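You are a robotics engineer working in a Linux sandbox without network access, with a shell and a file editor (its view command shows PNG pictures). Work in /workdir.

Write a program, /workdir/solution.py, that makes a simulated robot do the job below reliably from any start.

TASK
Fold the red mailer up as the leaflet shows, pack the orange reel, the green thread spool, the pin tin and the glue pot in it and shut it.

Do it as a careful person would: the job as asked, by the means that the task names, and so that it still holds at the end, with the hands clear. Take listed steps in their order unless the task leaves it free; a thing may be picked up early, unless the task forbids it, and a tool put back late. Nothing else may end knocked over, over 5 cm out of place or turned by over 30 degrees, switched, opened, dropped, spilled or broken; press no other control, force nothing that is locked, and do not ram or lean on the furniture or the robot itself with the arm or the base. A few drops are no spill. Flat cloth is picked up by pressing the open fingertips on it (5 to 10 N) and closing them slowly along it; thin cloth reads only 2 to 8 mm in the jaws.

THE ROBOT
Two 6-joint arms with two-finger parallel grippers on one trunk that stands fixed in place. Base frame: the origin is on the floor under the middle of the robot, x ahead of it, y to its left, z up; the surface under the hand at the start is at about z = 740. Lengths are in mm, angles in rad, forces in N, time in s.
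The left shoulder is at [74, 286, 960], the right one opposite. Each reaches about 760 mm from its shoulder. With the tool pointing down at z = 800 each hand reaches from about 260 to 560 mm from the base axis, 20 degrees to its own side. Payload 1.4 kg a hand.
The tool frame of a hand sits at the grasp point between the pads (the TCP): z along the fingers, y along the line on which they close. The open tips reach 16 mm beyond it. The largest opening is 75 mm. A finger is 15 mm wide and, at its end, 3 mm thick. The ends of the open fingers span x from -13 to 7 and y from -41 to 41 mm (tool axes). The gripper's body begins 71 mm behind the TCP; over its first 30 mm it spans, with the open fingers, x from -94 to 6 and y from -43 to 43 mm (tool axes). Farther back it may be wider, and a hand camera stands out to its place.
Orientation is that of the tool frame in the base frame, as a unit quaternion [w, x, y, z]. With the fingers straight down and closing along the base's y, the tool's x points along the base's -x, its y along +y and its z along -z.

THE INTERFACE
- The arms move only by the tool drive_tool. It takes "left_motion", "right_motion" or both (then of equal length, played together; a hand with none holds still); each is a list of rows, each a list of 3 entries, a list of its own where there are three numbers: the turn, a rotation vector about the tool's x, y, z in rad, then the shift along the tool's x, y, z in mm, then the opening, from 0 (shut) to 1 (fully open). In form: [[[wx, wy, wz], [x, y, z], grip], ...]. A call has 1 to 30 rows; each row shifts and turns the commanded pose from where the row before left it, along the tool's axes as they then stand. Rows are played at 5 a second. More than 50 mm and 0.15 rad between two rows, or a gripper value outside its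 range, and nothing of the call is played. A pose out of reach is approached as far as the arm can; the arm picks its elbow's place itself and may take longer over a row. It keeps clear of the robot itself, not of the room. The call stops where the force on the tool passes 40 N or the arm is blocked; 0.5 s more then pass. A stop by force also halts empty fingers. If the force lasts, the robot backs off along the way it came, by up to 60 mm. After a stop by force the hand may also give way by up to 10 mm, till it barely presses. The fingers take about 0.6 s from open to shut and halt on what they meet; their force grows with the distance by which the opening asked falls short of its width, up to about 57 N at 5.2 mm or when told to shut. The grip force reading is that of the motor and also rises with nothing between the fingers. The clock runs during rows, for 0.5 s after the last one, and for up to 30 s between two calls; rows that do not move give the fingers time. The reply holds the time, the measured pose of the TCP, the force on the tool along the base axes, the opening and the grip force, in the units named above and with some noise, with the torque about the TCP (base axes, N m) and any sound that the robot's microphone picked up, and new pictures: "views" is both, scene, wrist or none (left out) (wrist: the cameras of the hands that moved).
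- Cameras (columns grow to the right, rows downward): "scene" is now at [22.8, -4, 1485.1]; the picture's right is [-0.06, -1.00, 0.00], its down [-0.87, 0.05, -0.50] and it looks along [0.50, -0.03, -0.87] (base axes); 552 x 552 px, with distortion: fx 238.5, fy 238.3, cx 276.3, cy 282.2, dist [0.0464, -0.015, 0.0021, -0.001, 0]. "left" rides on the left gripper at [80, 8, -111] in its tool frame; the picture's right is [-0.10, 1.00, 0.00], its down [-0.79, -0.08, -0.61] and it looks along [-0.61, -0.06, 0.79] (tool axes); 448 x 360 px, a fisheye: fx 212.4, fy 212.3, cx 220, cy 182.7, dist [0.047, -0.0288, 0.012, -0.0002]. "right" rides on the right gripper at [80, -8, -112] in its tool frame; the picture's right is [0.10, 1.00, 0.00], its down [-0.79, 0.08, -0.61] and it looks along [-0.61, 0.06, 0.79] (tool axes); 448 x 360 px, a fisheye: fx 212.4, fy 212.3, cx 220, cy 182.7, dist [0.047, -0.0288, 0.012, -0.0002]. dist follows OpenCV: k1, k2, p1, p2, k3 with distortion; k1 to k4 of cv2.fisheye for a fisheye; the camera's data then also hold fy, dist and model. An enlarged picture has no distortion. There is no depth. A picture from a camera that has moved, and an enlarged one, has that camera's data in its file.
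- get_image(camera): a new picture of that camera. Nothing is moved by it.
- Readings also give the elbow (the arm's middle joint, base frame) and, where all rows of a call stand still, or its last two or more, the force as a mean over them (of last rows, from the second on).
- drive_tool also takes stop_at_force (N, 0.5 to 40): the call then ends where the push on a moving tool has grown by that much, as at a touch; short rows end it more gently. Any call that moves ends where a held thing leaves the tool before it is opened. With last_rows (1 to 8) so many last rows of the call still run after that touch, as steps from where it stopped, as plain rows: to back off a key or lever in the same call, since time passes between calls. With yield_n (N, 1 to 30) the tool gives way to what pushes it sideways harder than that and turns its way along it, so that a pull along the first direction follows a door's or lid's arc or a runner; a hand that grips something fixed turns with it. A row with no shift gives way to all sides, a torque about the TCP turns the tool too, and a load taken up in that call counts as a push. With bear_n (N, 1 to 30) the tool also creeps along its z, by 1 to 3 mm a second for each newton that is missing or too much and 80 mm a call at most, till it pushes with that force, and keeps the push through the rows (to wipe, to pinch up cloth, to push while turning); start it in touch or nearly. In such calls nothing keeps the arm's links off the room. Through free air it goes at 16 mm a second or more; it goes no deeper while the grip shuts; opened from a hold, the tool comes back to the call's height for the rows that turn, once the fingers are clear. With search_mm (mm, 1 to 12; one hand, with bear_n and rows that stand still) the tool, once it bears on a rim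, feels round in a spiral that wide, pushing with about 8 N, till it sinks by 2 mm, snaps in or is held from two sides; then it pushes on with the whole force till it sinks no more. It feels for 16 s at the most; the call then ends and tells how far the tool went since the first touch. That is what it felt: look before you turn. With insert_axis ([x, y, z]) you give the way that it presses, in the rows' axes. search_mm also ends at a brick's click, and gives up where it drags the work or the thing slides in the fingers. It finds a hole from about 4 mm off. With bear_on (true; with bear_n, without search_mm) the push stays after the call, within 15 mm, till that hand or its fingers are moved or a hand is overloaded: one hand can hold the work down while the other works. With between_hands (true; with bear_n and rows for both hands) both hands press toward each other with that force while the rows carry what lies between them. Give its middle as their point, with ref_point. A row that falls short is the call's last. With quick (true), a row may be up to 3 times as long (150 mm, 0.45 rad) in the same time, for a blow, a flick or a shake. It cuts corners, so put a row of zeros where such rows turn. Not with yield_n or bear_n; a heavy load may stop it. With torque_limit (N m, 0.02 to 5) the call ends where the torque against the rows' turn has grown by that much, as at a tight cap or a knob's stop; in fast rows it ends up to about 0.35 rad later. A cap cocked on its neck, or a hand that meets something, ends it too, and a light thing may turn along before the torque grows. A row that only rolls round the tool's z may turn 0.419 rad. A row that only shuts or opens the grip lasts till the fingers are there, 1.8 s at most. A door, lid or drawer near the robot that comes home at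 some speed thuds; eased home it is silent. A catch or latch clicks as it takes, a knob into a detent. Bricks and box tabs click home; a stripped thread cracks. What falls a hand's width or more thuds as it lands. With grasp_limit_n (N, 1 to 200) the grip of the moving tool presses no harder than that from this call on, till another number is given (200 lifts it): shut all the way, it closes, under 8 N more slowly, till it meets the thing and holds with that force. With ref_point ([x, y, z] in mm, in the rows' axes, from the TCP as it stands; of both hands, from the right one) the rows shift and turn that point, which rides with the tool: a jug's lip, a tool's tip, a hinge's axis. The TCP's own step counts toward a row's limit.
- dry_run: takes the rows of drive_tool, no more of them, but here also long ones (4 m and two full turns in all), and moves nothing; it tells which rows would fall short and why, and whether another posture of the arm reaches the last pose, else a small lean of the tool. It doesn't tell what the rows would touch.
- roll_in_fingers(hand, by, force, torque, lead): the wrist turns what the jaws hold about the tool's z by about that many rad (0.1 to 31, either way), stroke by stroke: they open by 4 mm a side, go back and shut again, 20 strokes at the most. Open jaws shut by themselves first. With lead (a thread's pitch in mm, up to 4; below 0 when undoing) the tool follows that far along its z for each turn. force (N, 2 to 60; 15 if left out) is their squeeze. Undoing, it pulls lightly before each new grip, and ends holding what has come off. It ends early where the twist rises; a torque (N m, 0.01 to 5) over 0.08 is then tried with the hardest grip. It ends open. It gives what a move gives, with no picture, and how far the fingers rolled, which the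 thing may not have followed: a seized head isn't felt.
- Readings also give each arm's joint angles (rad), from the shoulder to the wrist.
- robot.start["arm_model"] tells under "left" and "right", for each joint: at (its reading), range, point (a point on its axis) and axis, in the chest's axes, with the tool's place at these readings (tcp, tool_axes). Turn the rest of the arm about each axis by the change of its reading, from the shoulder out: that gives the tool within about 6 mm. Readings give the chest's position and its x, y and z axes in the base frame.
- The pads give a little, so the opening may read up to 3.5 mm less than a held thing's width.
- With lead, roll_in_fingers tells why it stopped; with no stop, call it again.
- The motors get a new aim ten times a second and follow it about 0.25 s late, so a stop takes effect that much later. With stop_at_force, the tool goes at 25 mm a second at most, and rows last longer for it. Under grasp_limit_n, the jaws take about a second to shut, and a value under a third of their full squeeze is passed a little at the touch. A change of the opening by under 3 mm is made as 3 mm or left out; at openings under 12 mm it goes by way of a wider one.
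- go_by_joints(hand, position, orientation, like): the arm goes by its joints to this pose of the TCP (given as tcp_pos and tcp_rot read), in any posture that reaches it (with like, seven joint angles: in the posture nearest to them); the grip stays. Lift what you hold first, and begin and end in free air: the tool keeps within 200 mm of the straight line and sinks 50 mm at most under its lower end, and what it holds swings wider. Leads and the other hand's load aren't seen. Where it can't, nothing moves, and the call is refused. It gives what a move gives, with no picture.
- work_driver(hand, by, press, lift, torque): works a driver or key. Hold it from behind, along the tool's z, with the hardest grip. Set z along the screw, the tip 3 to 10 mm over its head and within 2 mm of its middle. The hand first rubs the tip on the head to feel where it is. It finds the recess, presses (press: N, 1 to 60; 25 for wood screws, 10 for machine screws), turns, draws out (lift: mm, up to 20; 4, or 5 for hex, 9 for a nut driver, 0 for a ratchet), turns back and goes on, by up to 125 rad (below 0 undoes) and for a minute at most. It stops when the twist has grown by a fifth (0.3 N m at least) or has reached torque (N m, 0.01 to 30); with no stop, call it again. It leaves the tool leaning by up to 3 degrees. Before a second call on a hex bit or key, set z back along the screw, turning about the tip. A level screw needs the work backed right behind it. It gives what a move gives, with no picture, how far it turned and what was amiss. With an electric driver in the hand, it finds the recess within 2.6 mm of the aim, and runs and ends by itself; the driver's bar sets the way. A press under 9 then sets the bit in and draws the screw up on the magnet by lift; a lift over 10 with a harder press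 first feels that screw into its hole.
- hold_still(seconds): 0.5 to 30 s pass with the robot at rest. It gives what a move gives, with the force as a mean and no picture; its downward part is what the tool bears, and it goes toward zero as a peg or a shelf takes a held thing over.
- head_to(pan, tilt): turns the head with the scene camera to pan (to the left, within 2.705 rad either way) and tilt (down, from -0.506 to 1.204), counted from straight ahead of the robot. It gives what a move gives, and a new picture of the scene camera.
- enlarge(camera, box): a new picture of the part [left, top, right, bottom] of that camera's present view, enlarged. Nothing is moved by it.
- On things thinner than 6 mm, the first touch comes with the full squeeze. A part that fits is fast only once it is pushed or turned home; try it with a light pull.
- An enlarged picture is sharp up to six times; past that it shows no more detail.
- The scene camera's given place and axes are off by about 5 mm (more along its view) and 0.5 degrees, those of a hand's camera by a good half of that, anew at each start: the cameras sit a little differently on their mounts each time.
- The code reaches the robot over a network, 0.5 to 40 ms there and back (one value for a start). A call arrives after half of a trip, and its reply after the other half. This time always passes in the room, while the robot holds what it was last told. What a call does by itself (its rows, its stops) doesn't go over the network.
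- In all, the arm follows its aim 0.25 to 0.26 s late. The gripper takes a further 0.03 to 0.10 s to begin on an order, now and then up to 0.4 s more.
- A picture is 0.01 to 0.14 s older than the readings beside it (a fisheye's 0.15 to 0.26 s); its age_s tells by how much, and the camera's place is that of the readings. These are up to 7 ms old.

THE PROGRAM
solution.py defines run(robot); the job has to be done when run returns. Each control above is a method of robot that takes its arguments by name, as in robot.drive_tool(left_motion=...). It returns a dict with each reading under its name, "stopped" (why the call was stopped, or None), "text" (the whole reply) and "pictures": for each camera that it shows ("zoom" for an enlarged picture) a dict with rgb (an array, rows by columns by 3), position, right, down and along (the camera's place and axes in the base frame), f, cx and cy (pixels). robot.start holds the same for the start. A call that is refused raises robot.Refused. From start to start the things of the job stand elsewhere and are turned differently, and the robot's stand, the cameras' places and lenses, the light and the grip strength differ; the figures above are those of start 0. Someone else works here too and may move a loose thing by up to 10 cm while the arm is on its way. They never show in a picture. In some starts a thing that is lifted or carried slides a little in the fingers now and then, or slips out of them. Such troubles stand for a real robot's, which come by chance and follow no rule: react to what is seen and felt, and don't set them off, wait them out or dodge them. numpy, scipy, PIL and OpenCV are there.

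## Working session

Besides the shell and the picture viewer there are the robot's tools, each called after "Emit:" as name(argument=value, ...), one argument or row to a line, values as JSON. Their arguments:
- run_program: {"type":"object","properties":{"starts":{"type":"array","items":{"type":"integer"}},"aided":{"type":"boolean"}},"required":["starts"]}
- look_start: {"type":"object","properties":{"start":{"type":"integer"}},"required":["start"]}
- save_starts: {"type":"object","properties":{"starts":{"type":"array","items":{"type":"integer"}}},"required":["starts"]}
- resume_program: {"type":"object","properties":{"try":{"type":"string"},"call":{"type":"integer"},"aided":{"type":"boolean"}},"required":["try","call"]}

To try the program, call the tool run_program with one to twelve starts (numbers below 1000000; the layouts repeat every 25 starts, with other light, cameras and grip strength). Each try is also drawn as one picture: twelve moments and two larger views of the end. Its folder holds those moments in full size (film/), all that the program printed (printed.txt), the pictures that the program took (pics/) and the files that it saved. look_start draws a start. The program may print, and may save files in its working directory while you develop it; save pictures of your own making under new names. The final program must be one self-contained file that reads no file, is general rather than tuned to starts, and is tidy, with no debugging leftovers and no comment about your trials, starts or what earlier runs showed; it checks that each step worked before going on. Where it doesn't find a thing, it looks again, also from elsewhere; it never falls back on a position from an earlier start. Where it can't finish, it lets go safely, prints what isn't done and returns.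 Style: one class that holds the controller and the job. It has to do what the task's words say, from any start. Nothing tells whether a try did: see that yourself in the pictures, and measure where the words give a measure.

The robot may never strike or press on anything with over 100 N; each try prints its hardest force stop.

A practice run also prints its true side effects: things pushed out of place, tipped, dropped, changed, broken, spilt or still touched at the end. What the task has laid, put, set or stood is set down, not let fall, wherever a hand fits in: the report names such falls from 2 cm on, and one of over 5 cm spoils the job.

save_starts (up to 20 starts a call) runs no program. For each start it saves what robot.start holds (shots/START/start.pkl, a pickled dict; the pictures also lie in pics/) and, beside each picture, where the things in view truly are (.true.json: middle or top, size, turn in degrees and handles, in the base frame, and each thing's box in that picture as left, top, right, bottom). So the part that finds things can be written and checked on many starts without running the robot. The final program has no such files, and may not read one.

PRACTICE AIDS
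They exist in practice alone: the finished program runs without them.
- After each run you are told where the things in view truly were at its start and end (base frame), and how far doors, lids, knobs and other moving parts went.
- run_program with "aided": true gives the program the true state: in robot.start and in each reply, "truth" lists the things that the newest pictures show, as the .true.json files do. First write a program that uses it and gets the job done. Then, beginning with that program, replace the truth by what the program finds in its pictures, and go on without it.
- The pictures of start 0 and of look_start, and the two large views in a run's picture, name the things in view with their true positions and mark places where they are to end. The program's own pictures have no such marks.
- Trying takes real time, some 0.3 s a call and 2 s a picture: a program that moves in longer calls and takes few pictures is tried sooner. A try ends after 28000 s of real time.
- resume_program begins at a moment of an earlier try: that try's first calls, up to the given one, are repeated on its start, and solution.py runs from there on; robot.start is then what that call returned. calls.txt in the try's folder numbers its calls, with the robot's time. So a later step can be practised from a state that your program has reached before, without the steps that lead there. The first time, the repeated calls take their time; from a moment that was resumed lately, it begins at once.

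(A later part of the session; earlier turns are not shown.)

```bash
cd /workdir && cat src/20_vis* src/25_find* src/30_ctrl*
```

```text
def camera(picture):
    """A picture with its camera as the robot gives it."""
    left, _, right = np.linalg.svd(np.column_stack([picture['right'], picture['down'], picture['along']]))
    return SimpleNamespace(rgb=picture['rgb'], place=np.array(picture['position'], float), axes=left @ right,
                           focal=np.array([picture['f'], picture.get('fy', picture['f'])]),
                           centre=np.array([picture['cx'], picture['cy']]),
                           dist=picture.get('dist'), fisheye=picture.get('model') == 'fisheye')


def placed(view, place, axes):
    return SimpleNamespace(**{**vars(view), 'place': place, 'axes': axes})


def nudged(view, change):
    """The view with its camera shifted (mm) and turned (rad) along the base axes."""
    return placed(view, view.place + change[:3], turn(change[3:]) @ view.axes)


def project(view, points):
    local = (np.asarray(points, float) - view.place) @ view.axes
    if view.fisheye:
        radius = np.linalg.norm(local[..., :2], axis=-1, keepdims=True) + 1e-9
        angle = np.minimum(np.arctan2(radius, local[..., 2:]), 1.6)
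        flat = local[..., :2] / radius * angle * np.polyval([*view.dist[::-1], 1], angle ** 2)
    else:
        flat = local[..., :2] / np.maximum(local[..., 2:], 1)
        if view.dist is not None:
            k1, k2, p1, p2, k3 = view.dist
            square = (flat ** 2).sum(-1, keepdims=True)
            flat = flat * (np.polyval([k3, k2, k1, 1], square) + 2 * flat @ [[p2], [p1]]) + square * [p2, p1]
    return view.centre + view.focal * flat


def ray(view, pixels):
    """Directions in the base frame in which the pixels look."""
    flat = (np.asarray(pixels, float) - view.centre) / view.focal
    if view.fisheye:
        radius = angle = np.linalg.norm(flat, axis=-1, keepdims=True) + 1e-9
        for _ in range(6):
            angle = radius / np.polyval([*view.dist[::-1], 1], angle ** 2)
        return np.concatenate([flat / radius * np.sin(angle), np.cos(angle)], -1) @ view.axes.T
    for _ in range(1 if view.dist is None else 6):
        way = np.concatenate([flat, np.ones_like(flat[..., :1])], -1) @ view.axes.T
        flat = flat - (project(view, view.place + 100 * way) - pixels) / view.focal
    return way


def on_level(view, pixels, height):
    """The points at this height over the table that the pixels show."""
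    way = ray(view, pixels)
    return view.place + way * (TABLE + height - view.place[2]) / np.minimum(way[..., 2:], -1e-6)


def sample(image, pixels):
    return cv2.remap(image, pixels[..., 0].astype('f4'), pixels[..., 1].astype('f4'), cv2.INTER_LINEAR)


def colours(view):
    """Warmth (log red/green), yellowness (log green/blue) and lightness of each pixel, less those of the table."""
    red, green, blue = np.log(cv2.GaussianBlur(view.rgb.astype('f4'), (0, 0), 0.7) + 2).transpose(2, 0, 1)
    tones = np.dstack([red - green, green - blue, green])
    table = (tones[..., 0] < 0.42) & (tones[..., 1] > 0.17) & (tones[..., 1] < 0.55) & (green > 3.5)
    tones -= np.median(tones[table], 0) if table.sum() > 500 else np.array([0.13, 0.32, 4.8], 'f4')
    view.tones = tones
    view.card = tones[..., 0] - 0.5 * tones[..., 1] > 0.4
    view.bare = ~view.card & (tones[..., 1] > -0.13) & (tones[..., 2] > -0.9)
    view.table = cv2.inRange(tones, (-0.1, -0.08, -0.8), (0.12, 0.14, 0.5)) > 0
    return view


def card_outline(spacing=5.0):
    """Points along the edges of every panel, on both faces, each with a second point a little further along."""
    edges = {}
    for name, (_, _, outline) in PANELS.items():
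        pairs = []
        for first, second in zip(outline, np.roll(outline, -1, 0)):
            length = np.linalg.norm(second - first)
            way = (second - first) / length
            for distance in np.linspace(3, length - 3, int(length / spacing)) if length > 12 else []:
                pairs += [[[*(first + (distance + ahead) * way), z] for ahead in (0, 1)] for z in (0, CARD)]
        edges[name] = np.array(pairs)
    return edges


EDGES = card_outline()


def edge_points(pose, folds):
    return np.vstack([EDGES[name] @ axes.T + origin for name, (axes, origin) in panel_frames(pose, folds).items()])


def corners(pose, folds, heights=(0, CARD)):
    """The corners of each panel's faces in the base frame."""
    return [np.insert(PANELS[name][2], 2, z, 1) @ axes.T + origin
            for name, (axes, origin) in panel_frames(pose, folds).items() for z in heights]


def silhouette(view, pose, folds, scale=1.0):
    """The mailer as it would show in the view, drawn at the given scale."""
    mask = np.zeros([int(size * scale) for size in view.rgb.shape[:2]], 'u1')
    faces = corners(pose, folds)
    if view.fisheye:
        faces = [np.linspace(face, np.roll(face, -1, 0), 6, False, axis=1).reshape(-1, 3) for face in faces]
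    pixels = np.round(8 * (scale * (project(view, np.vstack(faces)) + 0.5) - 0.5)).astype('i4')
    for face in np.split(pixels, np.cumsum([len(face) for face in faces])[:-1]):
        cv2.fillPoly(mask, [face], 1, shift=3)
    return mask


def rim_points(view, pose, folds):
    """Which edge points lie on the silhouette's rim; their pixels and outward normals."""
    pairs = project(view, edge_points(pose, folds))
    pixels, along = pairs[:, 0], pairs[:, 1] - pairs[:, 0]
    normals = along[:, ::-1] * [1, -1] / (np.linalg.norm(along, axis=1, keepdims=True) + 1e-9)
    mask = silhouette(view, pose, folds).astype('f4')
    cover = sample(mask, pixels[:, None] + np.array([[-6], [-2.5], [2.5], [6]]) * normals[:, None])
    behind, ahead = cover[:, :2].mean(1), cover[:, 2:].mean(1)
    normals *= np.sign(behind - ahead)[:, None]
    twin = np.arange(len(pixels)) ^ 1
    chosen = (np.abs(behind - ahead) > 0.95) & (((pixels - pixels[twin]) * normals).sum(1) >= 0)
    return chosen, pixels[chosen], normals[chosen]


def find_edges(view, pixels, normals, reach):
    """Where card turns to bare table along these normals, and along which of them it does."""
    steps = np.arange(-reach - 4, reach + 4.01, 0.5)
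    lines = pixels[:, None] + steps[None, :, None] * normals[:, None]
    card, bare = sample(view.card.astype('f4'), lines), sample(view.bare.astype('f4'), lines)
    light = sample(np.exp(view.tones[..., 2]), lines)
    rise = np.maximum(light[:, 5:-3] - light[:, 3:-5], 0)
    score = rise * (card[:, :-8] > 0.5) * (bare[:, 8:] > 0.5) * np.exp(-0.5 * (steps[4:-4] / reach) ** 2)
    weight = rise ** 2 * (np.abs(np.arange(rise.shape[1]) - score.argmax(1)[:, None]) <= 3) + 1e-9
    return pixels + (weight @ steps[4:-4] / weight.sum(1))[:, None] * normals, score.max(1) > 0


def fit_rim(scene_of, spread, reaches):
    """Changes, each about its spread at most, that lay the mailer's rim on the picture's.

    scene_of(changes) gives the view, the pose and the folds. Also tells how many rim points fit, and their share.
    """
    change = np.zeros(len(spread))
    for reach in reaches:
        view, pose, folds = scene_of(change)
        chosen, pixels, normals = rim_points(view, pose, folds)
        if len(pixels) == 0:
            return change, 0, 0.0
        edges, found = find_edges(view, pixels, normals, reach)

        def misfit(trial):
            view, pose, folds = scene_of(trial)
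            offsets = (project(view, edge_points(pose, folds)[chosen, 0]) - edges) * normals
            return np.r_[offsets[found].sum(1), trial / spread]

        result = least_squares(misfit, change, loss='soft_l1', f_scale=max(0.5, reach / 8), x_scale=spread,
                               max_nfev=8)
        change = result.x
    close = (np.abs(result.fun[:-len(spread)]) < 1.5).sum()
    return change, close, close / max(found.sum(), 1)


def find_apex(view, guess):
    """The top of the dark fingertip near a pixel of an enlarged hand picture."""
    left, top = np.maximum(guess.astype(int) - 45, 0)
    patch = cv2.GaussianBlur(view.rgb[top:top + 100, left:left + 90, 0].astype('f4'), (0, 0), 0.8)
    dark, light = np.percentile(patch[-15:], 10), np.percentile(patch[:40], 15)
    finger = cv2.morphologyEx((patch < (dark + light) / 2).astype('u1'), cv2.MORPH_OPEN,
                              cv2.getStructuringElement(cv2.MORPH_ELLIPSE, (5, 5)))
    _, labels, stats, _ = cv2.connectedComponentsWithStats(finger)
    if light < 1.4 * dark or len(stats) < 2:
        return None
    rows, columns = np.nonzero(labels == 1 + stats[1:, cv2.CC_STAT_AREA].argmax())
    return np.array([left + columns[rows <= rows.min() + 3].mean(), top + rows.min()]) if rows.min() > 2 else None



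def table_grid(middle, half, spacing, height=0.0):
    """Points of a level grid; its columns run along x and its rows along y."""
    x, y = (np.arange(centre - size, centre + size, spacing) for centre, size in zip(middle, half))
    return np.stack(np.meshgrid(x, y, [TABLE + height]), -1)[:, :, 0]


def laid_on(grid, view, mask):
    return (sample(mask.astype('f4'), project(view, grid)) > 0.5).astype('u1')


def shape_of(view, size, centre, yaw):
    """The outline that a round or an oblong thing casts, in this view, on the level of its middle."""
    angles = np.radians(np.arange(0, 360, 15))
    plan = np.column_stack([np.cos(angles), np.sin(angles), 0 * angles])
    plan = (plan if size[0] == size[1] else np.sign(plan.round(3))) * size / 2
    points = np.vstack([plan @ spin(yaw).T + centre + [0, 0, end * size[2] / 2] for end in (1, -1)]) - view.place
    return cv2.convexHull((view.place + points * (centre[2] - view.place[2]) / points[:, 2:])[:, :2].astype('f4'))


def likeness(first, second):
    shared = cv2.intersectConvexConvex(first, second)[0]
    return shared / (cv2.contourArea(first) + cv2.contourArea(second) - shared)


def centroid(polygon):
    moments = cv2.moments(polygon)
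    return np.array([moments['m10'], moments['m01']]) / moments['m00']


def spot_item(view, item, middle, half, spacing):
    """The patch of an item's colour, lying on table or card, that is most like it: likeness, centre and yaw."""
    grid = table_grid(middle, half, spacing, item.size[2] / 2)
    mask = laid_on(grid, view, cv2.inRange(view.tones, item.least, item.most) * ~view.card > 0)
    mask = cv2.morphologyEx(mask, cv2.MORPH_OPEN, np.ones((3, 3), 'u1'))
    mask = cv2.morphologyEx(mask, cv2.MORPH_CLOSE, np.ones((2 * int(4.5 / spacing) + 1,) * 2, 'u1'))
    _, labels, stats, _ = cv2.connectedComponentsWithStats(mask)
    areas = stats[:, cv2.CC_STAT_AREA] * spacing ** 2
    ground = (view.table | view.card).astype('f4')
    found = [(0.0, None, 0.0)]
    for label in 1 + np.flatnonzero(np.abs(np.log(areas[1:] / (item.size[0] * item.size[1]))) < 1.4):
        outline = cv2.convexHull(grid[labels == label][:, :2].astype('f4'))
        seen = np.r_[centroid(outline), grid[0, 0, 2]]
        around = np.concatenate([seen + scale * np.insert(outline - seen[:2], 2, 0, -1) for scale in (1.5, 1.8)])
        if areas[label] < 0.6 * cv2.contourArea(outline) or sample(ground, project(view, around)).mean() < 0.35:
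            continue
        centre = seen + [*(seen[:2] - centroid(shape_of(view, item.size, seen, 0))), 0]
        found += [(likeness(outline, shape_of(view, item.size, centre, yaw)), centre, yaw)
                  for yaw in ([0] if item.size[0] == item.size[1] else range(-90, 90, 2))]
    return max(found, key=lambda entry: entry[0])

class Setback(Exception):
    """A step did not go as planned."""


class MailerPacker:
    """Controller for the two soft arms, and the job itself."""

    def __init__(self, robot):
        self.robot = robot
        self.calls = 0  #DBG
        self.truth = {}  #DBG
        self.logfile = open('log.txt', 'w')  #DBG
        self.trace = []  #DBG
        self.arms = {hand: SimpleNamespace(model=arm_model(hand, np.zeros(18)), way=np.zeros(6), adrift=True)
                     for hand in HANDS}
        self.heard = ''
        self.load = None
        self.read(robot.start)
        for hand, arm in self.arms.items():
            arm.command = arm.read
            self.take_over(hand)
        self.pose = None
        self.folds = dict(FLAT)
        self.head_error = np.zeros(6)
        self.head = None
        self.items = [SimpleNamespace(**item, place=None, yaw=0.0, hand=None) for item in ITEMS]

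    # ---------------------------------------------------------------- talking to the robot

    def log(self, *words):  #DBG
        print(f'#{self.calls}', *words, file=self.logfile, flush=True)  #DBG

    def read(self, reply):
        self.reply = reply
        for hand, arm in self.arms.items():
            if hand + '_tcp_pos' in reply:
                w, x, y, z = reply[hand + '_tcp_rot']
                arm.read = np.array(reply[hand + '_tcp_pos']), Rotation.from_quat([x, y, z, w]).as_matrix()
                arm.q = np.delete(reply[hand + '_joint angles'], 2)
                arm.force = np.array(reply[hand + '_contact_force'])
                arm.width = reply[hand + '_opening']
        for t in reply.get('truth') or []: self.truth[t['name']] = t  #DBG
        extra = [l for l in reply['text'].split('\n') if l.strip() and not l.startswith(('left_', 'right_', 'chest', 'head pan', 'clock', 'left joints allow', 'right joints allow', 'stops so far'))]  #DBG
        if self.calls and (extra or reply.get('stopped')) and 'left_tcp_pos' in reply and 'cx and cy' not in reply['text']: self.log('!!', ' | '.join(extra)[:170])  #DBG
        return reply

    def call(self, name, **arguments):
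        self.calls += 1  #DBG
        return self.read(getattr(self.robot, name)(**arguments))

    def true_pose(self, hand):
        arm = self.arms[hand]
        return true_pose(hand, arm.model, arm.q, arm.way, torques(hand, arm.q)[0])

    def fingertip(self, hand, finger=0):
        tcp, tool = self.true_pose(hand)
        return tcp + tool @ [0, finger * self.arms[hand].width / 2, TIP]

    def take_over(self, hand):
        """Plan on from where the arm is read to be."""
        arm = self.arms[hand]
        arm.goal = stop(self.fingertip(hand), self.true_pose(hand)[1], arm.width if arm.width > 3 else 0)
        arm.turning_point = self.posture(hand, arm.goal)[0]

    # ---------------------------------------------------------------- moving

    def posture(self, hand, goal):
        """True joint angles at a goal, and by how much they keep within their ranges."""
        model = self.arms[hand].model
        return joints_for(hand, model.seat.T @ (tcp_of(goal) - model.shift), model.seat.T @ goal.tool)

    def command_for(self, hand, goal):
        """The pose to command so that the tool truly gets to the goal and pushes as the goal asks."""
        arm = self.arms[hand]
        q, margin = self.posture(hand, goal)
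        self.worst = min(getattr(self, 'worst', 1), margin)  #DBG
        moved = np.abs(q - arm.turning_point) > 0.002
        arm.way = np.where(moved, np.sign(q - arm.turning_point), arm.way)
        arm.turning_point = np.where(moved, q, arm.turning_point)
        weight, load = torques(hand, q, goal.push)
        tcp, tool = chain(hand, q + load / STIFFNESS)[:2]
        load /= max(1, np.linalg.norm(tcp - tcp_of(goal)) / 115, np.linalg.norm(between(tool, goal.tool)) / 0.4)
        lag = (BACKLASH + FRICTION + LOAD_FRICTION * np.abs(weight - load)) * arm.way
        q = q - arm.model.zero - DROOP + lag + load / STIFFNESS - FLEX * (weight - load)
        arm.asked = np.clip(q, JOINT_MIN + 0.01, JOINT_MAX - 0.01)
        return chain(hand, arm.asked)[:2]

    def rows_for(self, paths):
        """Rows that take each hand through its goals, and for each row the number of its goal."""
        rows, numbers = {hand: [] for hand in paths}, []
        for number, goals in enumerate(zip(*paths.values())):
            aims = {hand: self.command_for(hand, goal) for hand, goal in zip(paths, goals)}
            parts = 1 + int(max(max(np.linalg.norm(aim[0] - self.arms[hand].command[0]) / 49,
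                                    np.linalg.norm(between(self.arms[hand].command[1], aim[1])) / 0.148)
                                for hand, aim in aims.items()))
            numbers += [number] * parts
            for hand, goal in zip(paths, goals):
                arm = self.arms[hand]
                (place, tool), aim = arm.command, aims[hand]
                twist, shift = between(tool, aim[1]) / parts, (aim[0] - place) / parts
                for _ in range(parts):
                    rows[hand].append([twist.tolist(), (tool.T @ shift).tolist(), goal.opening / OPEN])
                    tool = tool @ turn(twist)
                arm.command, arm.goal = aim, goal
        return rows, numbers

    def play(self, paths, rest=1, **options):
        """Send each hand through its goals, one row a goal. Card that slips from between the fingers is no mishap."""
        self.worst = 1  #DBG
        rows, numbers = self.rows_for(paths)
        if self.worst < 0: self.log('!! margin', list(paths), round(self.worst, 2))  #DBG
        for hand_rows in rows.values():
            hand_rows += [[[0.0] * 3, [0.0] * 3, hand_rows[-1][2]]] * rest
        for first in range(0, len(hand_rows), 30):
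            reply = self.call('drive_tool', **{hand + '_motion': rows[hand][first:first + 30] for hand in rows},
                              **options)
            self.heard += reply['text']
            if reply['stopped'] or 'out of reach' in reply['text']:
                break
        else:
            for hand in paths: a = self.arms[hand]; self.trace.append((self.calls, hand, a.asked, a.q, a.way, a.goal.push, a.force))  #DBG
            return
        idle = {hand: arm.goal for hand, arm in self.arms.items()}
        for hand in HANDS if reply['stopped'] else paths:
            self.arms[hand].command, self.arms[hand].adrift = self.arms[hand].read, True
            self.take_over(hand)
        if self.load or 'left the tool' not in (reply['stopped'] or ''):
            raise Setback(reply['stopped'] or 'a hand fell short of its way')
        row = first + int(re.search(r'stopped in row (\d+)', reply['text']).group(1))
        number = numbers[min(row, len(numbers) - 1)]
        self.move(4, rest=0, **{**idle, **{hand: path[number] for hand, path in paths.items()}})
        self.play({hand: path[number:] for hand, path in paths.items()}, rest, **options)

    def move(self, step=20.0, rest=1, **ways):
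        """Move hands in straight lines through waypoints, in step with each other; step is in mm a row."""
        ways = {hand: [self.arms[hand].goal] + (way if isinstance(way, list) else [way])
                for hand, way in ways.items()}
        paths = {hand: [] for hand in ways}
        for index in range(1, max(map(len, ways.values()))):
            legs = {hand: (way[min(index - 1, len(way) - 1)], way[min(index, len(way) - 1)])
                    for hand, way in ways.items()}
            length = max(max(np.linalg.norm(blend(first, second, 0).point - second.point),
                             120 * np.linalg.norm(between(first.tool, second.tool)),
                             2.5 * np.linalg.norm(second.push - first.push),
                             0.5 * abs(second.opening - first.opening)) for first, second in legs.values())
            count = max(1, int(np.ceil(length / step)))
            for hand, leg in legs.items():
                paths[hand] += [blend(*leg, (row + 1) / count) for row in range(count)]
        self.play(paths, rest)

    def swing(self, rest=1, **goals):
        """Move hands to goals along straight lines in joint space; for free air."""
        ends = {hand: [self.posture(hand, goal)[0] for goal in (self.arms[hand].goal, goals[hand])] for hand in goals}
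        count = 1 + int(max(np.abs((last - first) * [13, 13, 13, 9, 9, 8]).max() for first, last in ends.values()))
        paths = {hand: [] for hand in goals}
        for hand, (first, last) in ends.items():
            model = self.arms[hand].model
            for row in range(1, count):
                tcp, tool = chain(hand, first + (last - first) * row / count)[:2]
                paths[hand].append(stop(model.seat @ (tcp + TIP * tool[:, 2]) + model.shift, model.seat @ tool,
                                        goals[hand].opening))
            paths[hand].append(goals[hand])
        self.play(paths, rest)
        for hand in goals:
            if self.arms[hand].adrift:
                self.anchor(hand, goals[hand])

    def follow(self, hand, goals, step=5.0, limit=40.0):
        """Move a hand through goals against a resistance, aiming further each time by what it fell short."""
        lead = np.zeros(3)
        for goal in goals:
            self.move(step, **{hand: self.altered(goal, lead, push=goal.push)})
            short = goal.point - self.fingertip(hand, goal.finger)
            if getattr(self, 'verbose', 0): self.log('  follow', spin(self.pose[2]).T @ -short, 'lead', spin(self.pose[2]).T @ lead, self.told())  #DBG
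            lead = lead + 0.5 * short
            lead /= max(1, np.linalg.norm(lead) / limit)

    def grip(self, hand, opening, **options):
        """Open or close the jaws while the arm stands still."""
        arm = self.arms[hand]
        arm.goal = stop(tcp_of(arm.goal) + TIP * arm.goal.tool[:, 2], arm.goal.tool, opening, arm.goal.push)
        self.heard += self.call('drive_tool', **{hand + '_motion': [[[0.0] * 3, [0.0] * 3, opening / OPEN]] * 2},
                                **options)['text']

    def anchor(self, hand, goal):
        """Tie the reckoned command to the robot's own again, at a goal in free air."""
        arm = self.arms[hand]
        arm.command, arm.goal, arm.adrift = self.command_for(hand, goal), goal, False
        x, y, z, w = Rotation.from_matrix(arm.command[1]).as_quat().tolist()
        self.call('go_by_joints', hand=hand, position=arm.command[0].tolist(), orientation=[w, x, y, z])

    def parked(self, hand):
        return stop([290, 520 * SIDE[hand], TABLE + 190], pointing(45 * SIDE[hand], 0))
```

```bash
cd /workdir && cat src/40_see* src/50_blank*
```

```text
    # ---------------------------------------------------------------- seeing

    def at(self, point):
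        """A point of the box frame in the base frame."""
        return spin(self.pose[2]) @ point + [self.pose[0], self.pose[1], TABLE]

    def overview(self):
        self.head = camera(self.call('get_image', camera='scene')['pictures']['scene'])
        return colours(nudged(self.head, self.head_error))

    def close_up(self, points, margin=20):
        """An enlarged picture from the head that takes in these points."""
        pixels = project(nudged(self.head, self.head_error), points)
        half = min(np.ptp(pixels, axis=0).max() / 2 + margin, 270)
        middle = np.clip((pixels.min(0) + pixels.max(0)) / 2, half, len(self.head.rgb) - half)
        box = [int(value) for value in (*(middle - half), *(middle + half))]
        picture = self.call('enlarge', camera='scene', box=box)['pictures']['zoom']
        return colours(nudged(camera(picture), self.head_error))

    def find_blank(self):
        """Find the flat blank anywhere on the table."""
        view = self.overview()
        grid = table_grid((480, 0), (420, 700), 4, CARD)
        _, labels, stats, _ = cv2.connectedComponentsWithStats(laid_on(grid, view, view.card))
        if stats[1:, cv2.CC_STAT_AREA].max(initial=0) < 3000:
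            return False
        middle = grid[labels == 1 + stats[1:, cv2.CC_STAT_AREA].argmax()].mean(0)
        poses = [np.r_[(middle - spin(yaw) @ [0, 57, 0])[:2], yaw] for yaw in range(-180, 180, 3)]
        self.pose = max(poses, key=lambda pose: (silhouette(view, pose, FLAT) * (view.card - 0.5)).sum())
        self.survey()
        return self.align_head()

    def align_head(self):
        """Correct the head camera so that its last picture shows the flat blank where it is known to lie."""
        change, count, share = fit_rim(lambda trial: (nudged(self.view, trial), self.pose, FLAT),
                                       np.array([8, 8, 8, 0.01, 0.01, 0.01]), (20, 10, 6, 4, 3))
        self.head_error = self.head_error + change
        self.log('head', self.head_error[:3], np.degrees(self.head_error[3:]), count, round(share, 2))  #DBG
        return count > 120 and share > 0.85

    def survey(self, loose=None, view=None):
        """Look where the mailer is now, and how far the loose panels are folded, each within its given range.

        Tells whether that fits the picture well.
        """
        loose = loose or {}
        view = view or self.close_up(np.vstack(corners(self.pose, self.folds)), 30)
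        evidence = cv2.resize(view.card.astype('f4') - view.bare, None, fx=0.25, fy=0.25, interpolation=cv2.INTER_AREA)
        ranges = np.array([50, 50, 25, *loose.values()], float)

        def state(change):
            folds = {**self.folds, **{name: self.folds[name] + part for name, part in zip(loose, change[3:])}}
            return self.pose + change[:3], folds

        def overlap(change):
            return (silhouette(view, *state(change), 0.25) * evidence).sum() - 10 * ((change / ranges) ** 2).sum()

        rough = np.zeros(len(ranges))
        for size in (1.0, 1.0, 0.4, 0.4, 0.15):
            for step in np.diag(ranges) * size / 5:
                rough = max((rough + count * step for count in range(-5, 6)), key=overlap)
        fine, count, share = fit_rim(lambda change: (view, *state(rough + change)), ranges / 5, (10, 6, 4, 3))
        self.pose, self.folds = state(rough + fine)
        self.pose[2] = wrap(self.pose[2])
        self.view = view
        self.log('survey', self.pose, {k: round(float(self.folds[k])) for k in loose}, count, round(share, 2), self.told(loose))  #DBG
        return count > 60 and share > 0.7

    def told(self, names=()):  #DBG
        m = self.truth.get('red mailer')  #DBG
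        return '' if not m else f"| true {m['centre'][:2]} {m['yaw']} t{m['tilt']} " + ' '.join(f"{''.join(w[0] + ('' if w[0] not in 'fl' else w[1]) for w in t['name'].split()[2:])}={t['now']:.0f}" for t in self.reply.get('truth') or [] if 'now' in t and abs(t['now']) > 1.5 and not any(w in t['name'] for w in getattr(self, 'mute', ())))  #DBG

    # ---------------------------------------------------------------- calibrating

    def viewpoint(self, hand, place, heading, tilt):
        """A goal at this place and lean, rolled so that the hand's camera sees the blank."""
        def merit(goal):
            sight = self.at([0, 50, 0]) - goal.point - goal.tool @ [80, 0, -127]
            return goal.tool @ [-0.45, 0, 0.89] @ sight / np.linalg.norm(sight) - 9 * (self.posture(hand, goal)[1] < 0.2)

        return max((stop(place, pointing(heading, tilt, roll)) for roll in range(-180, 180, 10)), key=merit)

    def hand_view(self, hand, picture=None):
        """A picture from a hand, with its camera where it truly is."""
        arm = self.arms[hand]
        view = on_hand(camera(picture or self.call('get_image', camera=hand)['pictures'][hand]), arm.read, arm.model)
        tcp, tool = self.true_pose(hand)
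        return colours(placed(view, tcp + tool @ view.place, tool @ view.axes))

    def sight_fingertips(self, hand):
        """The rays along which the hand's camera sees its open fingertips, in the tool frame as it is given."""
        picture = self.call('enlarge', camera=hand, box=[140, 110, 300, 240])['pictures']['zoom']
        view = on_hand(camera(picture), self.arms[hand].read, arm_model(hand, np.zeros(18)))
        apexes = [find_apex(view, project(view, APEX * [1, finger, 1])) for finger in (1, -1)]
        if all(apex is not None for apex in apexes):
            return view.place, ray(view, apexes) / np.linalg.norm(ray(view, apexes), axis=1, keepdims=True)

    def sight_blank(self, hand):
        """Where the hand's camera is, going by the blank in its picture."""
        arm = self.arms[hand]
        picture = self.call('get_image', camera=hand)['pictures'][hand]
        view = self.hand_view(hand, picture)
        change, count, share = fit_rim(lambda trial: (nudged(view, trial), self.pose, FLAT),
                                       np.array([15, 15, 15, 0.1, 0.1, 0.1]), (36, 26, 16, 10, 6, 4, 3))
        if share < 0.95 or count < 120: self.log('sight', hand, change[:3], np.degrees(change[3:]), count, round(share, 2))  #DBG
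        if count > 80 and share > 0.85:
            seen = nudged(view, change)
            return SimpleNamespace(q=arm.q, way=arm.way, weight=torques(hand, arm.q)[0], read=arm.read,
                                   given=camera(picture), place=seen.place, axes=seen.axes)

    def fit_arms(self, sights, tips):
        """Fit both arms, their cameras' mounts and the blank's pose to what the hands have seen."""
        spread = np.r_[ARM_SPREAD, ARM_SPREAD, 8, 8, 0.7]
        pivot = self.at([0, 0, 0])

        def misfit(figures):
            parts, blank = [figures / spread], spin(figures[38])
            for hand, own in zip(HANDS, np.split(figures[:36], 2)):
                model = arm_model(hand, own)
                for place, rays in tips[hand]:
                    offsets = APEX * [[1, 1, 1], [1, -1, 1]] - place - model.mount_shift
                    parts.append(np.cross(offsets, rays @ model.mount_turn.T).ravel() / 0.25)
                for sight in sights[hand]:
                    tcp, tool = true_pose(hand, model, sight.q, sight.way, sight.weight)
                    mount = on_hand(sight.given, sight.read, model)
                    seen_tool = blank @ sight.axes @ mount.axes.T
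                    seen_tcp = pivot + blank @ (sight.place - pivot) + [*figures[36:38], 0] - seen_tool @ mount.place
                    parts += [seen_tcp - tcp, 200 * between(tool, seen_tool)]
            return np.concatenate(parts)

        result = least_squares(misfit, np.zeros(39), loss='soft_l1', f_scale=2, x_scale=spread, max_nfev=12)
        for hand, own in zip(HANDS, np.split(result.x[:36], 2)):
            self.arms[hand].model = arm_model(hand, own)
            self.take_over(hand)
        self.figures = result.x  #DBG
        return result.x[36:], np.sqrt(np.mean(result.fun[39:] ** 2))

    def calibrate(self):
        """Learn the errors of both arms and of all cameras from pictures of the flat blank."""
        sights, tips = {hand: [] for hand in HANDS}, {hand: [] for hand in HANDS}
        for hand in HANDS:
            side, earlier = SIDE[hand], []
            for index, (x, y, z, heading, tilt) in enumerate(VIEWPOINTS):
                place = [x, side * y + 0.5 * self.pose[1], TABLE + z]
                self.swing(rest=2, **{hand: self.viewpoint(hand, place, side * heading, tilt)})
                sights[hand] += filter(None, [self.sight_blank(hand)])
                for seen in [] if tips[hand] else filter(None, [self.sight_fingertips(hand)]):
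                    tips[hand] = [tip for other in earlier if np.abs(seen[1] - other[1]).max() < 0.004
                                  for tip in (seen, other)]
                    earlier.append(seen)
                if index in (0, 2) and sights[hand]:
                    self.fit_arms(sights, tips)
            self.swing(**{hand: self.parked(hand)})
        if min(map(len, sights.values())) < 5 or not all(tips.values()):
            return False
        before = self.pose
        if not self.survey() or np.abs(self.pose - before).max() > 1.5:
            return False
        correction, error = self.fit_arms(sights, tips)
        self.pose = before + correction
        for k in (0, 18): self.log('arm', np.degrees(self.figures[k:k + 6]), self.figures[k + 6:k + 9], np.degrees(self.figures[k + 9:k + 12]), self.figures[k + 12:k + 15])  #DBG
        self.log('calibrated', self.pose, 'error', round(error, 2))  #DBG
        return self.align_head() and error < 2

    # ---------------------------------------------------------------- placing the hands

    def boxed(self, point, heading, tilt, roll, opening=0.0, push=(0, 0, 0), finger=0):
        """A waypoint given in the box frame."""
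        return stop(self.at(point), pointing(self.pose[2] + heading, tilt, roll), opening,
                    spin(self.pose[2]) @ push, finger)

    def reaching(self, hand, point, least_tilt, **options):
        """A waypoint with the hand leaning away from its shoulder, no more than its reach calls for."""
        heading = np.degrees(np.arctan2(point[1] - 300 * SIDE[hand], point[0] - 60))
        for tilt in range(least_tilt, 56, 2):
            goal = stop(point, pointing(heading, tilt), **options)
            if self.posture(hand, goal)[1] > 0.1:
                break
        return goal

    @staticmethod
    def altered(goal, shift=(0, 0, 0), **changes):
        return stop(**{**vars(goal), 'point': goal.point + shift, 'push': (0, 0, 0), **changes})

    def drawn_back(self, goal, by):
        return self.altered(goal, [0, 0, 25] - by * goal.tool[:, 2])

    def land(self, over=100, **goals):
        """Bring hands down on their goals, fingers first, gently, and let them push as the goals ask."""
        self.swing(rest=0, **{hand: self.drawn_back(goal, over) for hand, goal in goals.items()})
        self.move(15, rest=0, **{hand: self.altered(goal, (0, 0, 12)) for hand, goal in goals.items()})
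        self.move(4, **{hand: [self.altered(goal), goal] for hand, goal in goals.items()})

    def rise(self, *hands, by=100):
        """Ease off and draw hands back, up and out of the work."""
        self.move(10, rest=0, **{hand: self.altered(self.arms[hand].goal, (0, 0, 6)) for hand in hands})
        self.move(22, rest=0, **{hand: self.drawn_back(self.arms[hand].goal, by) for hand in hands})

    def stand_back(self, *hands):
        self.swing(**{hand: self.parked(hand) for hand in hands or HANDS})

    def where(self, hand, tag=''):  #DBG
        a = self.arms[hand]; B = spin(self.pose[2]).T; p = self.fingertip(hand, a.goal.finger)  #DBG
        self.log(tag, hand[0], B @ (p - self.at([0, 0, 0])), 'e', B @ (p - a.goal.point), 'F', B @ a.force, 'w', a.width, *(['dq', np.round(1000 * (a.q - a.asked)).astype(int)] if np.linalg.norm(p - a.goal.point) > 9 else []))  #DBG

    def checkpoint(self, name):  #DBG
        state = {k: v for k, v in vars(self).items() if k not in ('robot', 'logfile', 'view', 'reply', 'trace')}  #DBG
        state['head'] = SimpleNamespace(**{**vars(self.head), 'rgb': np.zeros((len(self.head.rgb), 1, 1), 'u1')})  #DBG
        pickle.dump(state, open(f'ck_{name}.pkl', 'wb'))  #DBG

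    def restore(self):  #DBG
        import base64, zlib  #DBG
        vars(self).update(pickle.loads(zlib.decompress(base64.b64decode(STATE)))); self.read(self.robot.start); [setattr(a, 'adrift', False) for a in self.arms.values() if not hasattr(a, 'adrift')]  #DBG

    def peek(self, tag=''):  #DBG
        self.close_up(np.vstack(corners(self.pose, self.folds)), 10); self.log(tag, self.told())  #DBG

    # ---------------------------------------------------------------- sliding the flat blank

    def slide_blank(self, target):
        """Slide and turn the flat blank to a pose, in strokes, under a fingertip of each hand."""
        spots = np.array([(x, y, CARD) for x in range(-195, 196, 15) for y in range(-90, 256, 15)
                          if (abs(x) < 75 or 100 < abs(x) < 125 and y < 100 or abs(x) > 100 and abs(y) < 35)])
        for _ in range(9):
            wanted = np.r_[target[:2] - self.pose[:2], wrap(target[2] - self.pose[2])]
            if np.abs(wanted / [14, 20, 5]).max() < 1:
                return True
            stroke = wanted / np.ceil(np.abs(wanted / [150, 150, 65]).max())
            shares = np.linspace(0, 1, 7)
            tracks = np.array([spots @ axes.T + origin for axes, origin in
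                               (panel_frames(self.pose + share * stroke, FLAT)['floor'] for share in shares)])
            costs = [np.abs(tracks[..., :2] - [410, 110 * SIDE[hand]]).max(0) @ [1, 1]
                     + 1000 * (tracks[..., 0].min(0) < self.table_edge + 20) for hand in HANDS]
            apart = (tracks[:, :, None, 1] - tracks[:, None, :, 1]).min(0)
            chosen = np.unravel_index(np.argmin(costs[0][:, None] + costs[1] + 1000 * (apart < 170)), apart.shape)
            ways = {}
            for hand, spot in zip(HANDS, chosen):
                track = tracks[:, spot]
                drags = np.gradient(track, axis=0)
                drags *= 5.5 / (np.linalg.norm(drags, axis=1, keepdims=True) + 0.3)
                ways[hand] = [self.reaching(hand, point, 20, opening=0, push=drag + [0, 0, -7])
                              for point, drag in zip(track, drags)]
            self.land(**{hand: self.altered(way[0], push=(0, 0, -7)) for hand, way in ways.items()})
            self.move(8, **ways)
            for _ in range(2):
                lags = {hand: (way[-1].point - self.fingertip(hand)) * [1, 1, 0] for hand, way in ways.items()}
                if max(map(np.linalg.norm, lags.values())) > 6:
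                    self.move(4, **{hand: self.altered(self.arms[hand].goal, 0.8 * lag, push=ways[hand][-1].push)
                                    for hand, lag in lags.items()})
            self.pose = self.pose + stroke
            self.rise(*HANDS)
            self.stand_back()
            if not (self.survey() or self.find_blank()):
                return False
        return False
```

```bash
cd /workdir && cat src/60_fold*
```

```text
    # ---------------------------------------------------------------- folding

    def beside(self, hand, out, up, tilt, opening=0.0, finger=0, inward=0.0, lift=0.0, ahead=0.0, roll=90, veer=0,
               forward=0.0, lean=0):
        """A waypoint in line with the box's edges: out toward the hand's own side, and ahead, of the box's middle.

        The hand leans inward, turned forward by veer. With roll 90 its fingers are one behind the other,
        the outer one being finger 1; with roll 0 they are side by side.
        """
        side, axes = SIDE[hand], spin((self.pose[2] + 45) % 90 - 45)
        return stop(self.at([0, 0, 0]) + axes @ [ahead, side * out, up],
                    axes @ pointing(side * (veer - 90), tilt, -side * roll) @ turn([0, -np.radians(lean), 0]), opening,
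                    axes @ [forward, -side * inward, lift], side * finger)

    def on_arc(self, hand, hinge, angle, radius, tilt, squeeze=0.0, drive=0.0, **options):
        """A waypoint on an arc round a hinge (out, up), pushing toward the hinge (squeeze) and along the arc (drive)."""
        cos, sin = np.cos(np.radians(angle)), np.sin(np.radians(angle))
        return self.beside(hand, hinge[0] + radius * cos, hinge[1] + radius * sin, tilt,
                           inward=squeeze * cos + drive * sin, lift=drive * cos - squeeze * sin, **options)

    def polar(self, hand, hinge, finger=0):
        """Angle and radius of a fingertip about a hinge (out, up)."""
        side, axes = SIDE[hand], spin((self.pose[2] + 45) % 90 - 45)
        _, out, up = axes.T @ (self.fingertip(hand, side * finger) - self.at([0, 0, 0])) * [1, side, 1] - [0, *hinge]
        return np.degrees(np.arctan2(up, out)), np.hypot(out, up)

    def pry(self, hand, hinge, length, need, squeeze=15.0, ahead=0.0, until=42):
        """Crease a flat panel up by the friction of a fingertip on its edge; need is the force that this takes."""
        def goal(angle, squeeze, drive, radius=length - 2):
            return self.on_arc(hand, (hinge, 2), angle, radius, 15, squeeze, drive, opening=24, finger=1, ahead=ahead)

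        self.land(60, **{hand: goal(-2, 0, -1.5, length + 7)})
        self.move(1.2, rest=0, **{hand: goal(-2, 4, -1.5)})
        self.move(3, rest=0, **{hand: goal(-2, squeeze, -2)})
        self.move(3, **{hand: [goal(2, squeeze, need / 2), goal(12, squeeze, need)]})
        for _ in range(6):
            angle, radius = self.polar(hand, (hinge, 2), 1)
            self.where(hand, f'pry {angle:.0f} {radius:.1f}' + self.told())  #DBG
            if angle > until or radius < length - 9:
                break
            self.move(4, **{hand: goal(angle + 13, squeeze * np.interp(angle, [10, 40], [0.93, 0.67]), need + 1.2)})
        self.move(5, **{hand: [goal(angle, 0, need), goal(angle, 0, 0, length + 8), goal(20, 0, 0, length + 22)]})

    def crush(self, hand, hinge, until, tilt, ahead=0.0):
        """Press a panel that leans inward further down, harder and harder, till it is folded that far."""
        for press in (7, 9, 11, 13, 15, 18):
            goal = self.on_arc(hand, hinge, until + 4, 48, tilt, ahead=ahead)
            self.move(4, **{hand: self.altered(goal, push=(0, 0, -press))})
            self.where(hand, f'crush {self.polar(hand, hinge)[0] % 360:.0f}' + self.told())  #DBG
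            if self.polar(hand, hinge)[0] % 360 > until - 4:
                break

    def hold(self, hand, out, tilt, ahead=0.0, brace=3.0):
        """Hold the card down under shut fingers."""
        self.land(**{hand: self.beside(hand, out, CARD, tilt, lift=-25, ahead=ahead)})
        self.move(4, rest=0, **{hand: self.beside(hand, out, CARD, tilt, lift=-25, ahead=ahead, inward=brace)})

    def lift_flap(self):
        """Crease the tuck flap up a little, so that a finger gets under the lid."""
        self.hold('left', -165, 40, brace=6)
        self.pry('right', 225.2, 52.8, 3.2)
        self.rise(*HANDS)
        self.stand_back()
        self.folds['flap'] = 25
        self.survey({'flap': 40})

    def raise_walls(self):
        """Fold the front and the back wall well past upright, so that they stay up."""
        def front(angle, radius, tilt=35, drive=0.0):
            return self.on_arc('left', (56.5, 2), angle, radius, tilt, 0, drive, ahead=-25)

        def back(angle, radius, tilt, drive=0.0):
            return self.on_arc('right', (56.5, 2), angle, radius, tilt, 0, drive)

        self.hold('right', 30, 45, -25)
        self.pry('left', 56.5, 58.5, 4.5, ahead=-25)
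        self.move(8, rest=0, left=[front(8, 76), front(6, 50)])
        self.move(5, left=[front(25, 47, 35, 4), front(50, 47, 40, 4), front(75, 47, 50, 4), front(100, 47, 58, 4),
                           front(120, 48, 62, 4), front(140, 49, 62, 7)])
        self.move(4, left=self.altered(front(152, 46, 62), push=(0, 0, -9)))
        self.where('left', 'pressed'); self.peek()  #DBG
        self.rise('right')
        self.crush('left', (56.5, 2), 169, 54, -25)
        self.move(4, left=self.altered(front(156, 46, 62), push=(0, 0, -8)))
        self.where('left', 'alone'); self.peek()  #DBG
        flap = np.radians(self.folds['flap'])
        depth = 163 + 52.8 * (np.cos(flap) - 0.55 * np.sin(flap))
        self.land(right=back(0.5, 232, 54))
        for way in ([back(0.5, depth, 54), back(7, depth - 10, 64, 1), back(20, 172, 68, 1.3)],
                    [back(35, 155, 68, 1.3), back(50, 145, 68, 1.3), back(70, 120, 62, 1.5), back(85, 80, 55, 2)],
                    [back(98, 52, 50, 3), back(115, 48, 42, 4)], [back(134, 47, 32, 5)]):
            self.move(6, right=way)
        self.move(6, right=self.altered(back(138, 46, 28), push=(0, 0, -6)))
        self.move(10, left=[front(135, 49, 62, 1), front(105, 48, 62), front(70, 48, 62), front(20, 130, 55)])
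        self.peek()  #DBG
        self.crush('right', (56.5, 2), 169, 28)
        self.move(8, rest=0, right=[back(130, 50, 38, 1), back(100, 52, 48), back(70, 56, 50), back(50, 130, 45)])
        self.rise('left')
        self.stand_back()
        self.folds.update({'front': 88, 'back': 88, **{ear: -18 for ear in EARS}})
        self.survey({'back': 30, 'front': 20, **{ear: 20 for ear in EARS}})

    def carry(self, target):
        """Take the box by its front wall and slide it to a pose, in as many grips as the wrist needs."""
        def grip(pose, roll):
            return stop(spin(pose[2]) @ [0, -56.5, 30] + [*pose[:2], TABLE], pointing(pose[2], 0, roll), 0)

        for _ in range(4):
            wanted = np.r_[target[:2] - self.pose[:2], wrap(target[2] - self.pose[2])]
            if np.abs(wanted / [10, 12, 4]).max() < 1:
                return True
            poses = np.linspace(self.pose, self.pose + wanted, 10)
            ways = [list(takewhile(lambda goal: self.posture('left', goal)[1] > 0.1,
                                   (grip(pose, roll) for pose in poses))) for roll in (0, 180)]
            way = max(ways, key=len)
            self.swing(rest=0, left=self.altered(way[0], (-30, 170, 60), opening=40))
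            self.move(15, left=[self.altered(way[0], (0, 0, 50), opening=40), self.altered(way[0], opening=40)])
            self.move(10, rest=2, left=way[0])
            self.where('left', 'gripped'); self.peek()  #DBG
            self.pose = poses[len(way) - 1]
            self.move(10, left=[self.altered(goal, (0, 0, 1)) for goal in way])
            self.move(10, left=self.altered(way[-1], opening=30))
            self.move(15, rest=0, left=[self.altered(way[-1], (0, 0, 50), opening=30),
                                        self.altered(way[-1], (-30, 170, 60), opening=30)])
            self.stand_back('left')
            self.survey({'back': 10})
        return False

    def aside(self, hand, goal):
        """A waypoint level with a goal, but out at the hand's own side of the box."""
        return self.altered(goal, (0, 230 * SIDE[hand] + self.pose[1] - goal.point[1], 0))

    def pin_floor(self, hand, out, veer=90, brace=0.0):
        """Hold the box down by its floor, reaching in over the front wall."""
        goal = self.beside(hand, out, CARD, 35, lift=-22, roll=0, veer=veer, ahead=10)
        self.swing(rest=0, **{hand: self.aside(hand, self.drawn_back(goal, 80))})
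        self.move(rest=0, **{hand: self.drawn_back(goal, 80)})
        self.move(12, rest=0, **{hand: self.altered(goal, (0, 0, 10))})
        self.move(4, **{hand: [self.altered(goal), goal]})
        self.move(4, **{hand: self.beside(hand, out, CARD, 35, lift=-22, roll=0, veer=veer, ahead=10, inward=brace)})
        self.where(hand, 'hold')  #DBG
        self.survey()

    def withdraw(self, hand):
        """Take a hand out of the box and stand back with it."""
        self.rise(hand, by=80)
        self.move(rest=0, **{hand: self.aside(hand, self.arms[hand].goal)})
        self.stand_back(hand)

    def turn_ears(self, hand):
        """Sweep both ears on this hand's side inward, well past square, while the other hand holds the floor."""
        def goal(end, angle, radius, drive=0.0, up=18.0):
            cos, sin = np.cos(np.radians(angle)), np.sin(np.radians(angle))
            return self.beside(hand, 90 + radius * cos, up, 57, inward=drive * sin, forward=-end * drive * cos,
                               ahead=end * (56.5 - radius * sin), veer=np.clip(angle, 0, 42 if end > 0 else 10))

        other = OTHER[hand]
        self.pin_floor(other, 30)
        for end, name in ((1, 'back ear'), (-1, 'front ear')):
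            self.swing(rest=0, **{hand: goal(end, -20, 130, up=70)})
            self.move(15, rest=0, **{hand: [goal(end, -45, 90), goal(end, -75, 52)]})
            self.follow(hand, [goal(end, angle, 36, np.clip(angle / 20 + 1, 0, 1.5))
                               for angle in (-45, -22, 0, 22, 44, 66, 88, 108, 126, 140, 150, 156 + 2 * end)])
            self.where(hand, 'ear'); self.peek()  #DBG
            self.folds[name, -SIDE[hand]] = 88
            self.move(8, rest=0, **{hand: [goal(end, 125, 34, up=30), goal(end, 85, 30, up=42), goal(end, 50, 35, up=48),
                                           goal(end, 10, 130, up=80)]})
            self.where(hand, 'left' + self.told())  #DBG
        self.stand_back(hand)
        self.withdraw(other)
        self.survey()

    def square_walls(self, hand):
        """Nudge the back and the front wall upright, so that their ears lie low enough for a side to close over them."""
        def back(out, ahead, forward=0.0):
            return self.beside(hand, out, 100, 42, ahead=ahead, forward=forward)

        def front(out, up, ahead, forward=0.0):
            return self.beside(hand, out, up, 45, ahead=ahead, forward=forward, veer=50, roll=0)

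        self.swing(rest=0, **{hand: back(190, 110)})
        self.move(15, rest=0, **{hand: back(100, 115)})
        self.follow(hand, [back(100, ahead, -0.5) for ahead in (80, 72, 68, 66, 65)])
        self.where(hand, 'back' + self.told())  #DBG
        self.move(12, rest=0, **{hand: [back(100, 90), back(200, 90), back(200, 0)]})
        self.where(hand, 'back' + self.told())  #DBG
        self.swing(rest=0, **{hand: front(130, 70, -95)})
        self.move(15, rest=0, **{hand: front(70, 45, -80)})
        self.move(5, **{hand: front(65, 45, -58, 4)})
        self.where(hand, 'front' + self.told())  #DBG
        self.move(12, rest=0, **{hand: [front(70, 45, -80), front(130, 70, -95)]})
        self.where(hand, 'front' + self.told())  #DBG

    def roll_side(self, hand):
        """Raise the side on this hand's side, and roll its inner wall over the ears till its tabs click."""
        def arc(height, angle, radius, opening=0, drive=1.0, pull=0.0):
            return self.on_arc(hand, (93.3, height), angle, radius, 45, -pull, drive, opening=opening, finger=-1,
                               lean=31, ahead=-5)

        def astride(out, up, tilt, opening):
            return self.beside(hand, out, up, tilt, opening, 1, lean=31, ahead=-5)

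        other, side = OTHER[hand], -SIDE[hand]
        self.pin_floor(other, 36, 82, 3)
        if self.folds['outer', -side] < 85:
            self.square_walls(hand)
        self.pry(hand, 159, 58, 2.5, 10)
        self.peek()  #DBG
        self.move(10, rest=0, **{hand: [arc(2, 10, 150, drive=0), arc(2, 2, 140, drive=0)]})
        self.move(6, **{hand: [arc(2, 3, 112, drive=0), arc(2, 18, 102), arc(2, 38, 96), arc(2, 58, 91),
                               arc(2, 78, 88, 30), arc(2, 92, 88, 66)]})
        self.where(hand, 'up'); self.peek()  #DBG
        self.follow(hand, [arc(60, angle, radius, 66, 3.5, 1.5) for angle, radius in
                           ((108, 32), (125, 35), (143, 39), (161, 43), (178, 46))])
        self.where(hand, 'over' + self.told())  #DBG
        self.move(4, **{hand: [astride(95, 17, 32, 56), astride(95, 14, 22, 46), astride(96, 12, 15, 39)]})
        self.where(hand, 'astride'); self.peek()  #DBG
        self.withdraw(other)
        self.heard = ''
        self.move(4, **{hand: astride(104, 10, -7, 36)})
        for opening in (29, 23, 18, 14, 11):
            self.grip(hand, opening)
            self.where(hand, f'pinch {self.reply[hand + "_gripper_force"]} ' + self.told())  #DBG
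            if self.heard.count('click') >= 2:
                break
        self.grip(hand, 34)
        self.withdraw(hand)
        self.folds.update({(name, side): 90 for name in ('outer', 'top', 'inner', 'front ear', 'back ear')})
        self.survey()
        self.press_side(hand)

    def press_side(self, hand):
        """Press a side's inner wall down till its tabs are home."""
        def goal(up, press=0):
            return self.beside(hand, 85, up, 20, lift=-press, roll=-90, veer=90)

        self.swing(rest=0, **{hand: self.aside(hand, goal(120))})
        self.move(rest=0, **{hand: [goal(120), goal(75)]})
        self.follow(hand, [goal(72), goal(70)])
        for press in (4, 10, 16):
            self.move(4, **{hand: goal(62, press)})
            self.where(hand, f'press {press}' + self.told())  #DBG
        self.withdraw(hand)
        self.survey()

    def turn_wing(self, hand):
        """Sweep the lid's wing on this hand's side forward, well past square."""
        def goal(angle, radius, drive=0.0):
            cos, sin = np.cos(np.radians(angle)), np.sin(np.radians(angle))
            return self.beside(hand, 82 + radius * cos, 100, 45, inward=drive * sin, forward=-drive * cos,
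                               ahead=58 - radius * sin, veer=np.clip(angle, 0, 48))

        other = OTHER[hand]
        self.pin_floor(other, 30)
        self.swing(rest=0, **{hand: goal(-18, 120)})
        self.move(15, rest=0, **{hand: [goal(-40, 60), goal(-50, 40)]})
        self.follow(hand, [goal(angle, 33, np.clip(angle / 15 + 1.5, 0, 2.5))
                           for angle in (-22, 0, 22, 44, 66, 88, 108, 126, 142, 156, 168, 174)])
        self.where(hand, 'wing'); self.peek()  #DBG
        self.folds['wing', -SIDE[hand]] = 82
        self.move(8, rest=0, **{hand: [goal(140, 33), goal(115, 33), goal(80, 35), goal(45, 45), goal(25, 130)]})
        self.stand_back(hand)
        self.where(hand, 'left' + self.told())  #DBG
        self.withdraw(other)
        self.survey({('wing', -SIDE[hand]): 30, 'lid': 10, 'flap': 15})
```

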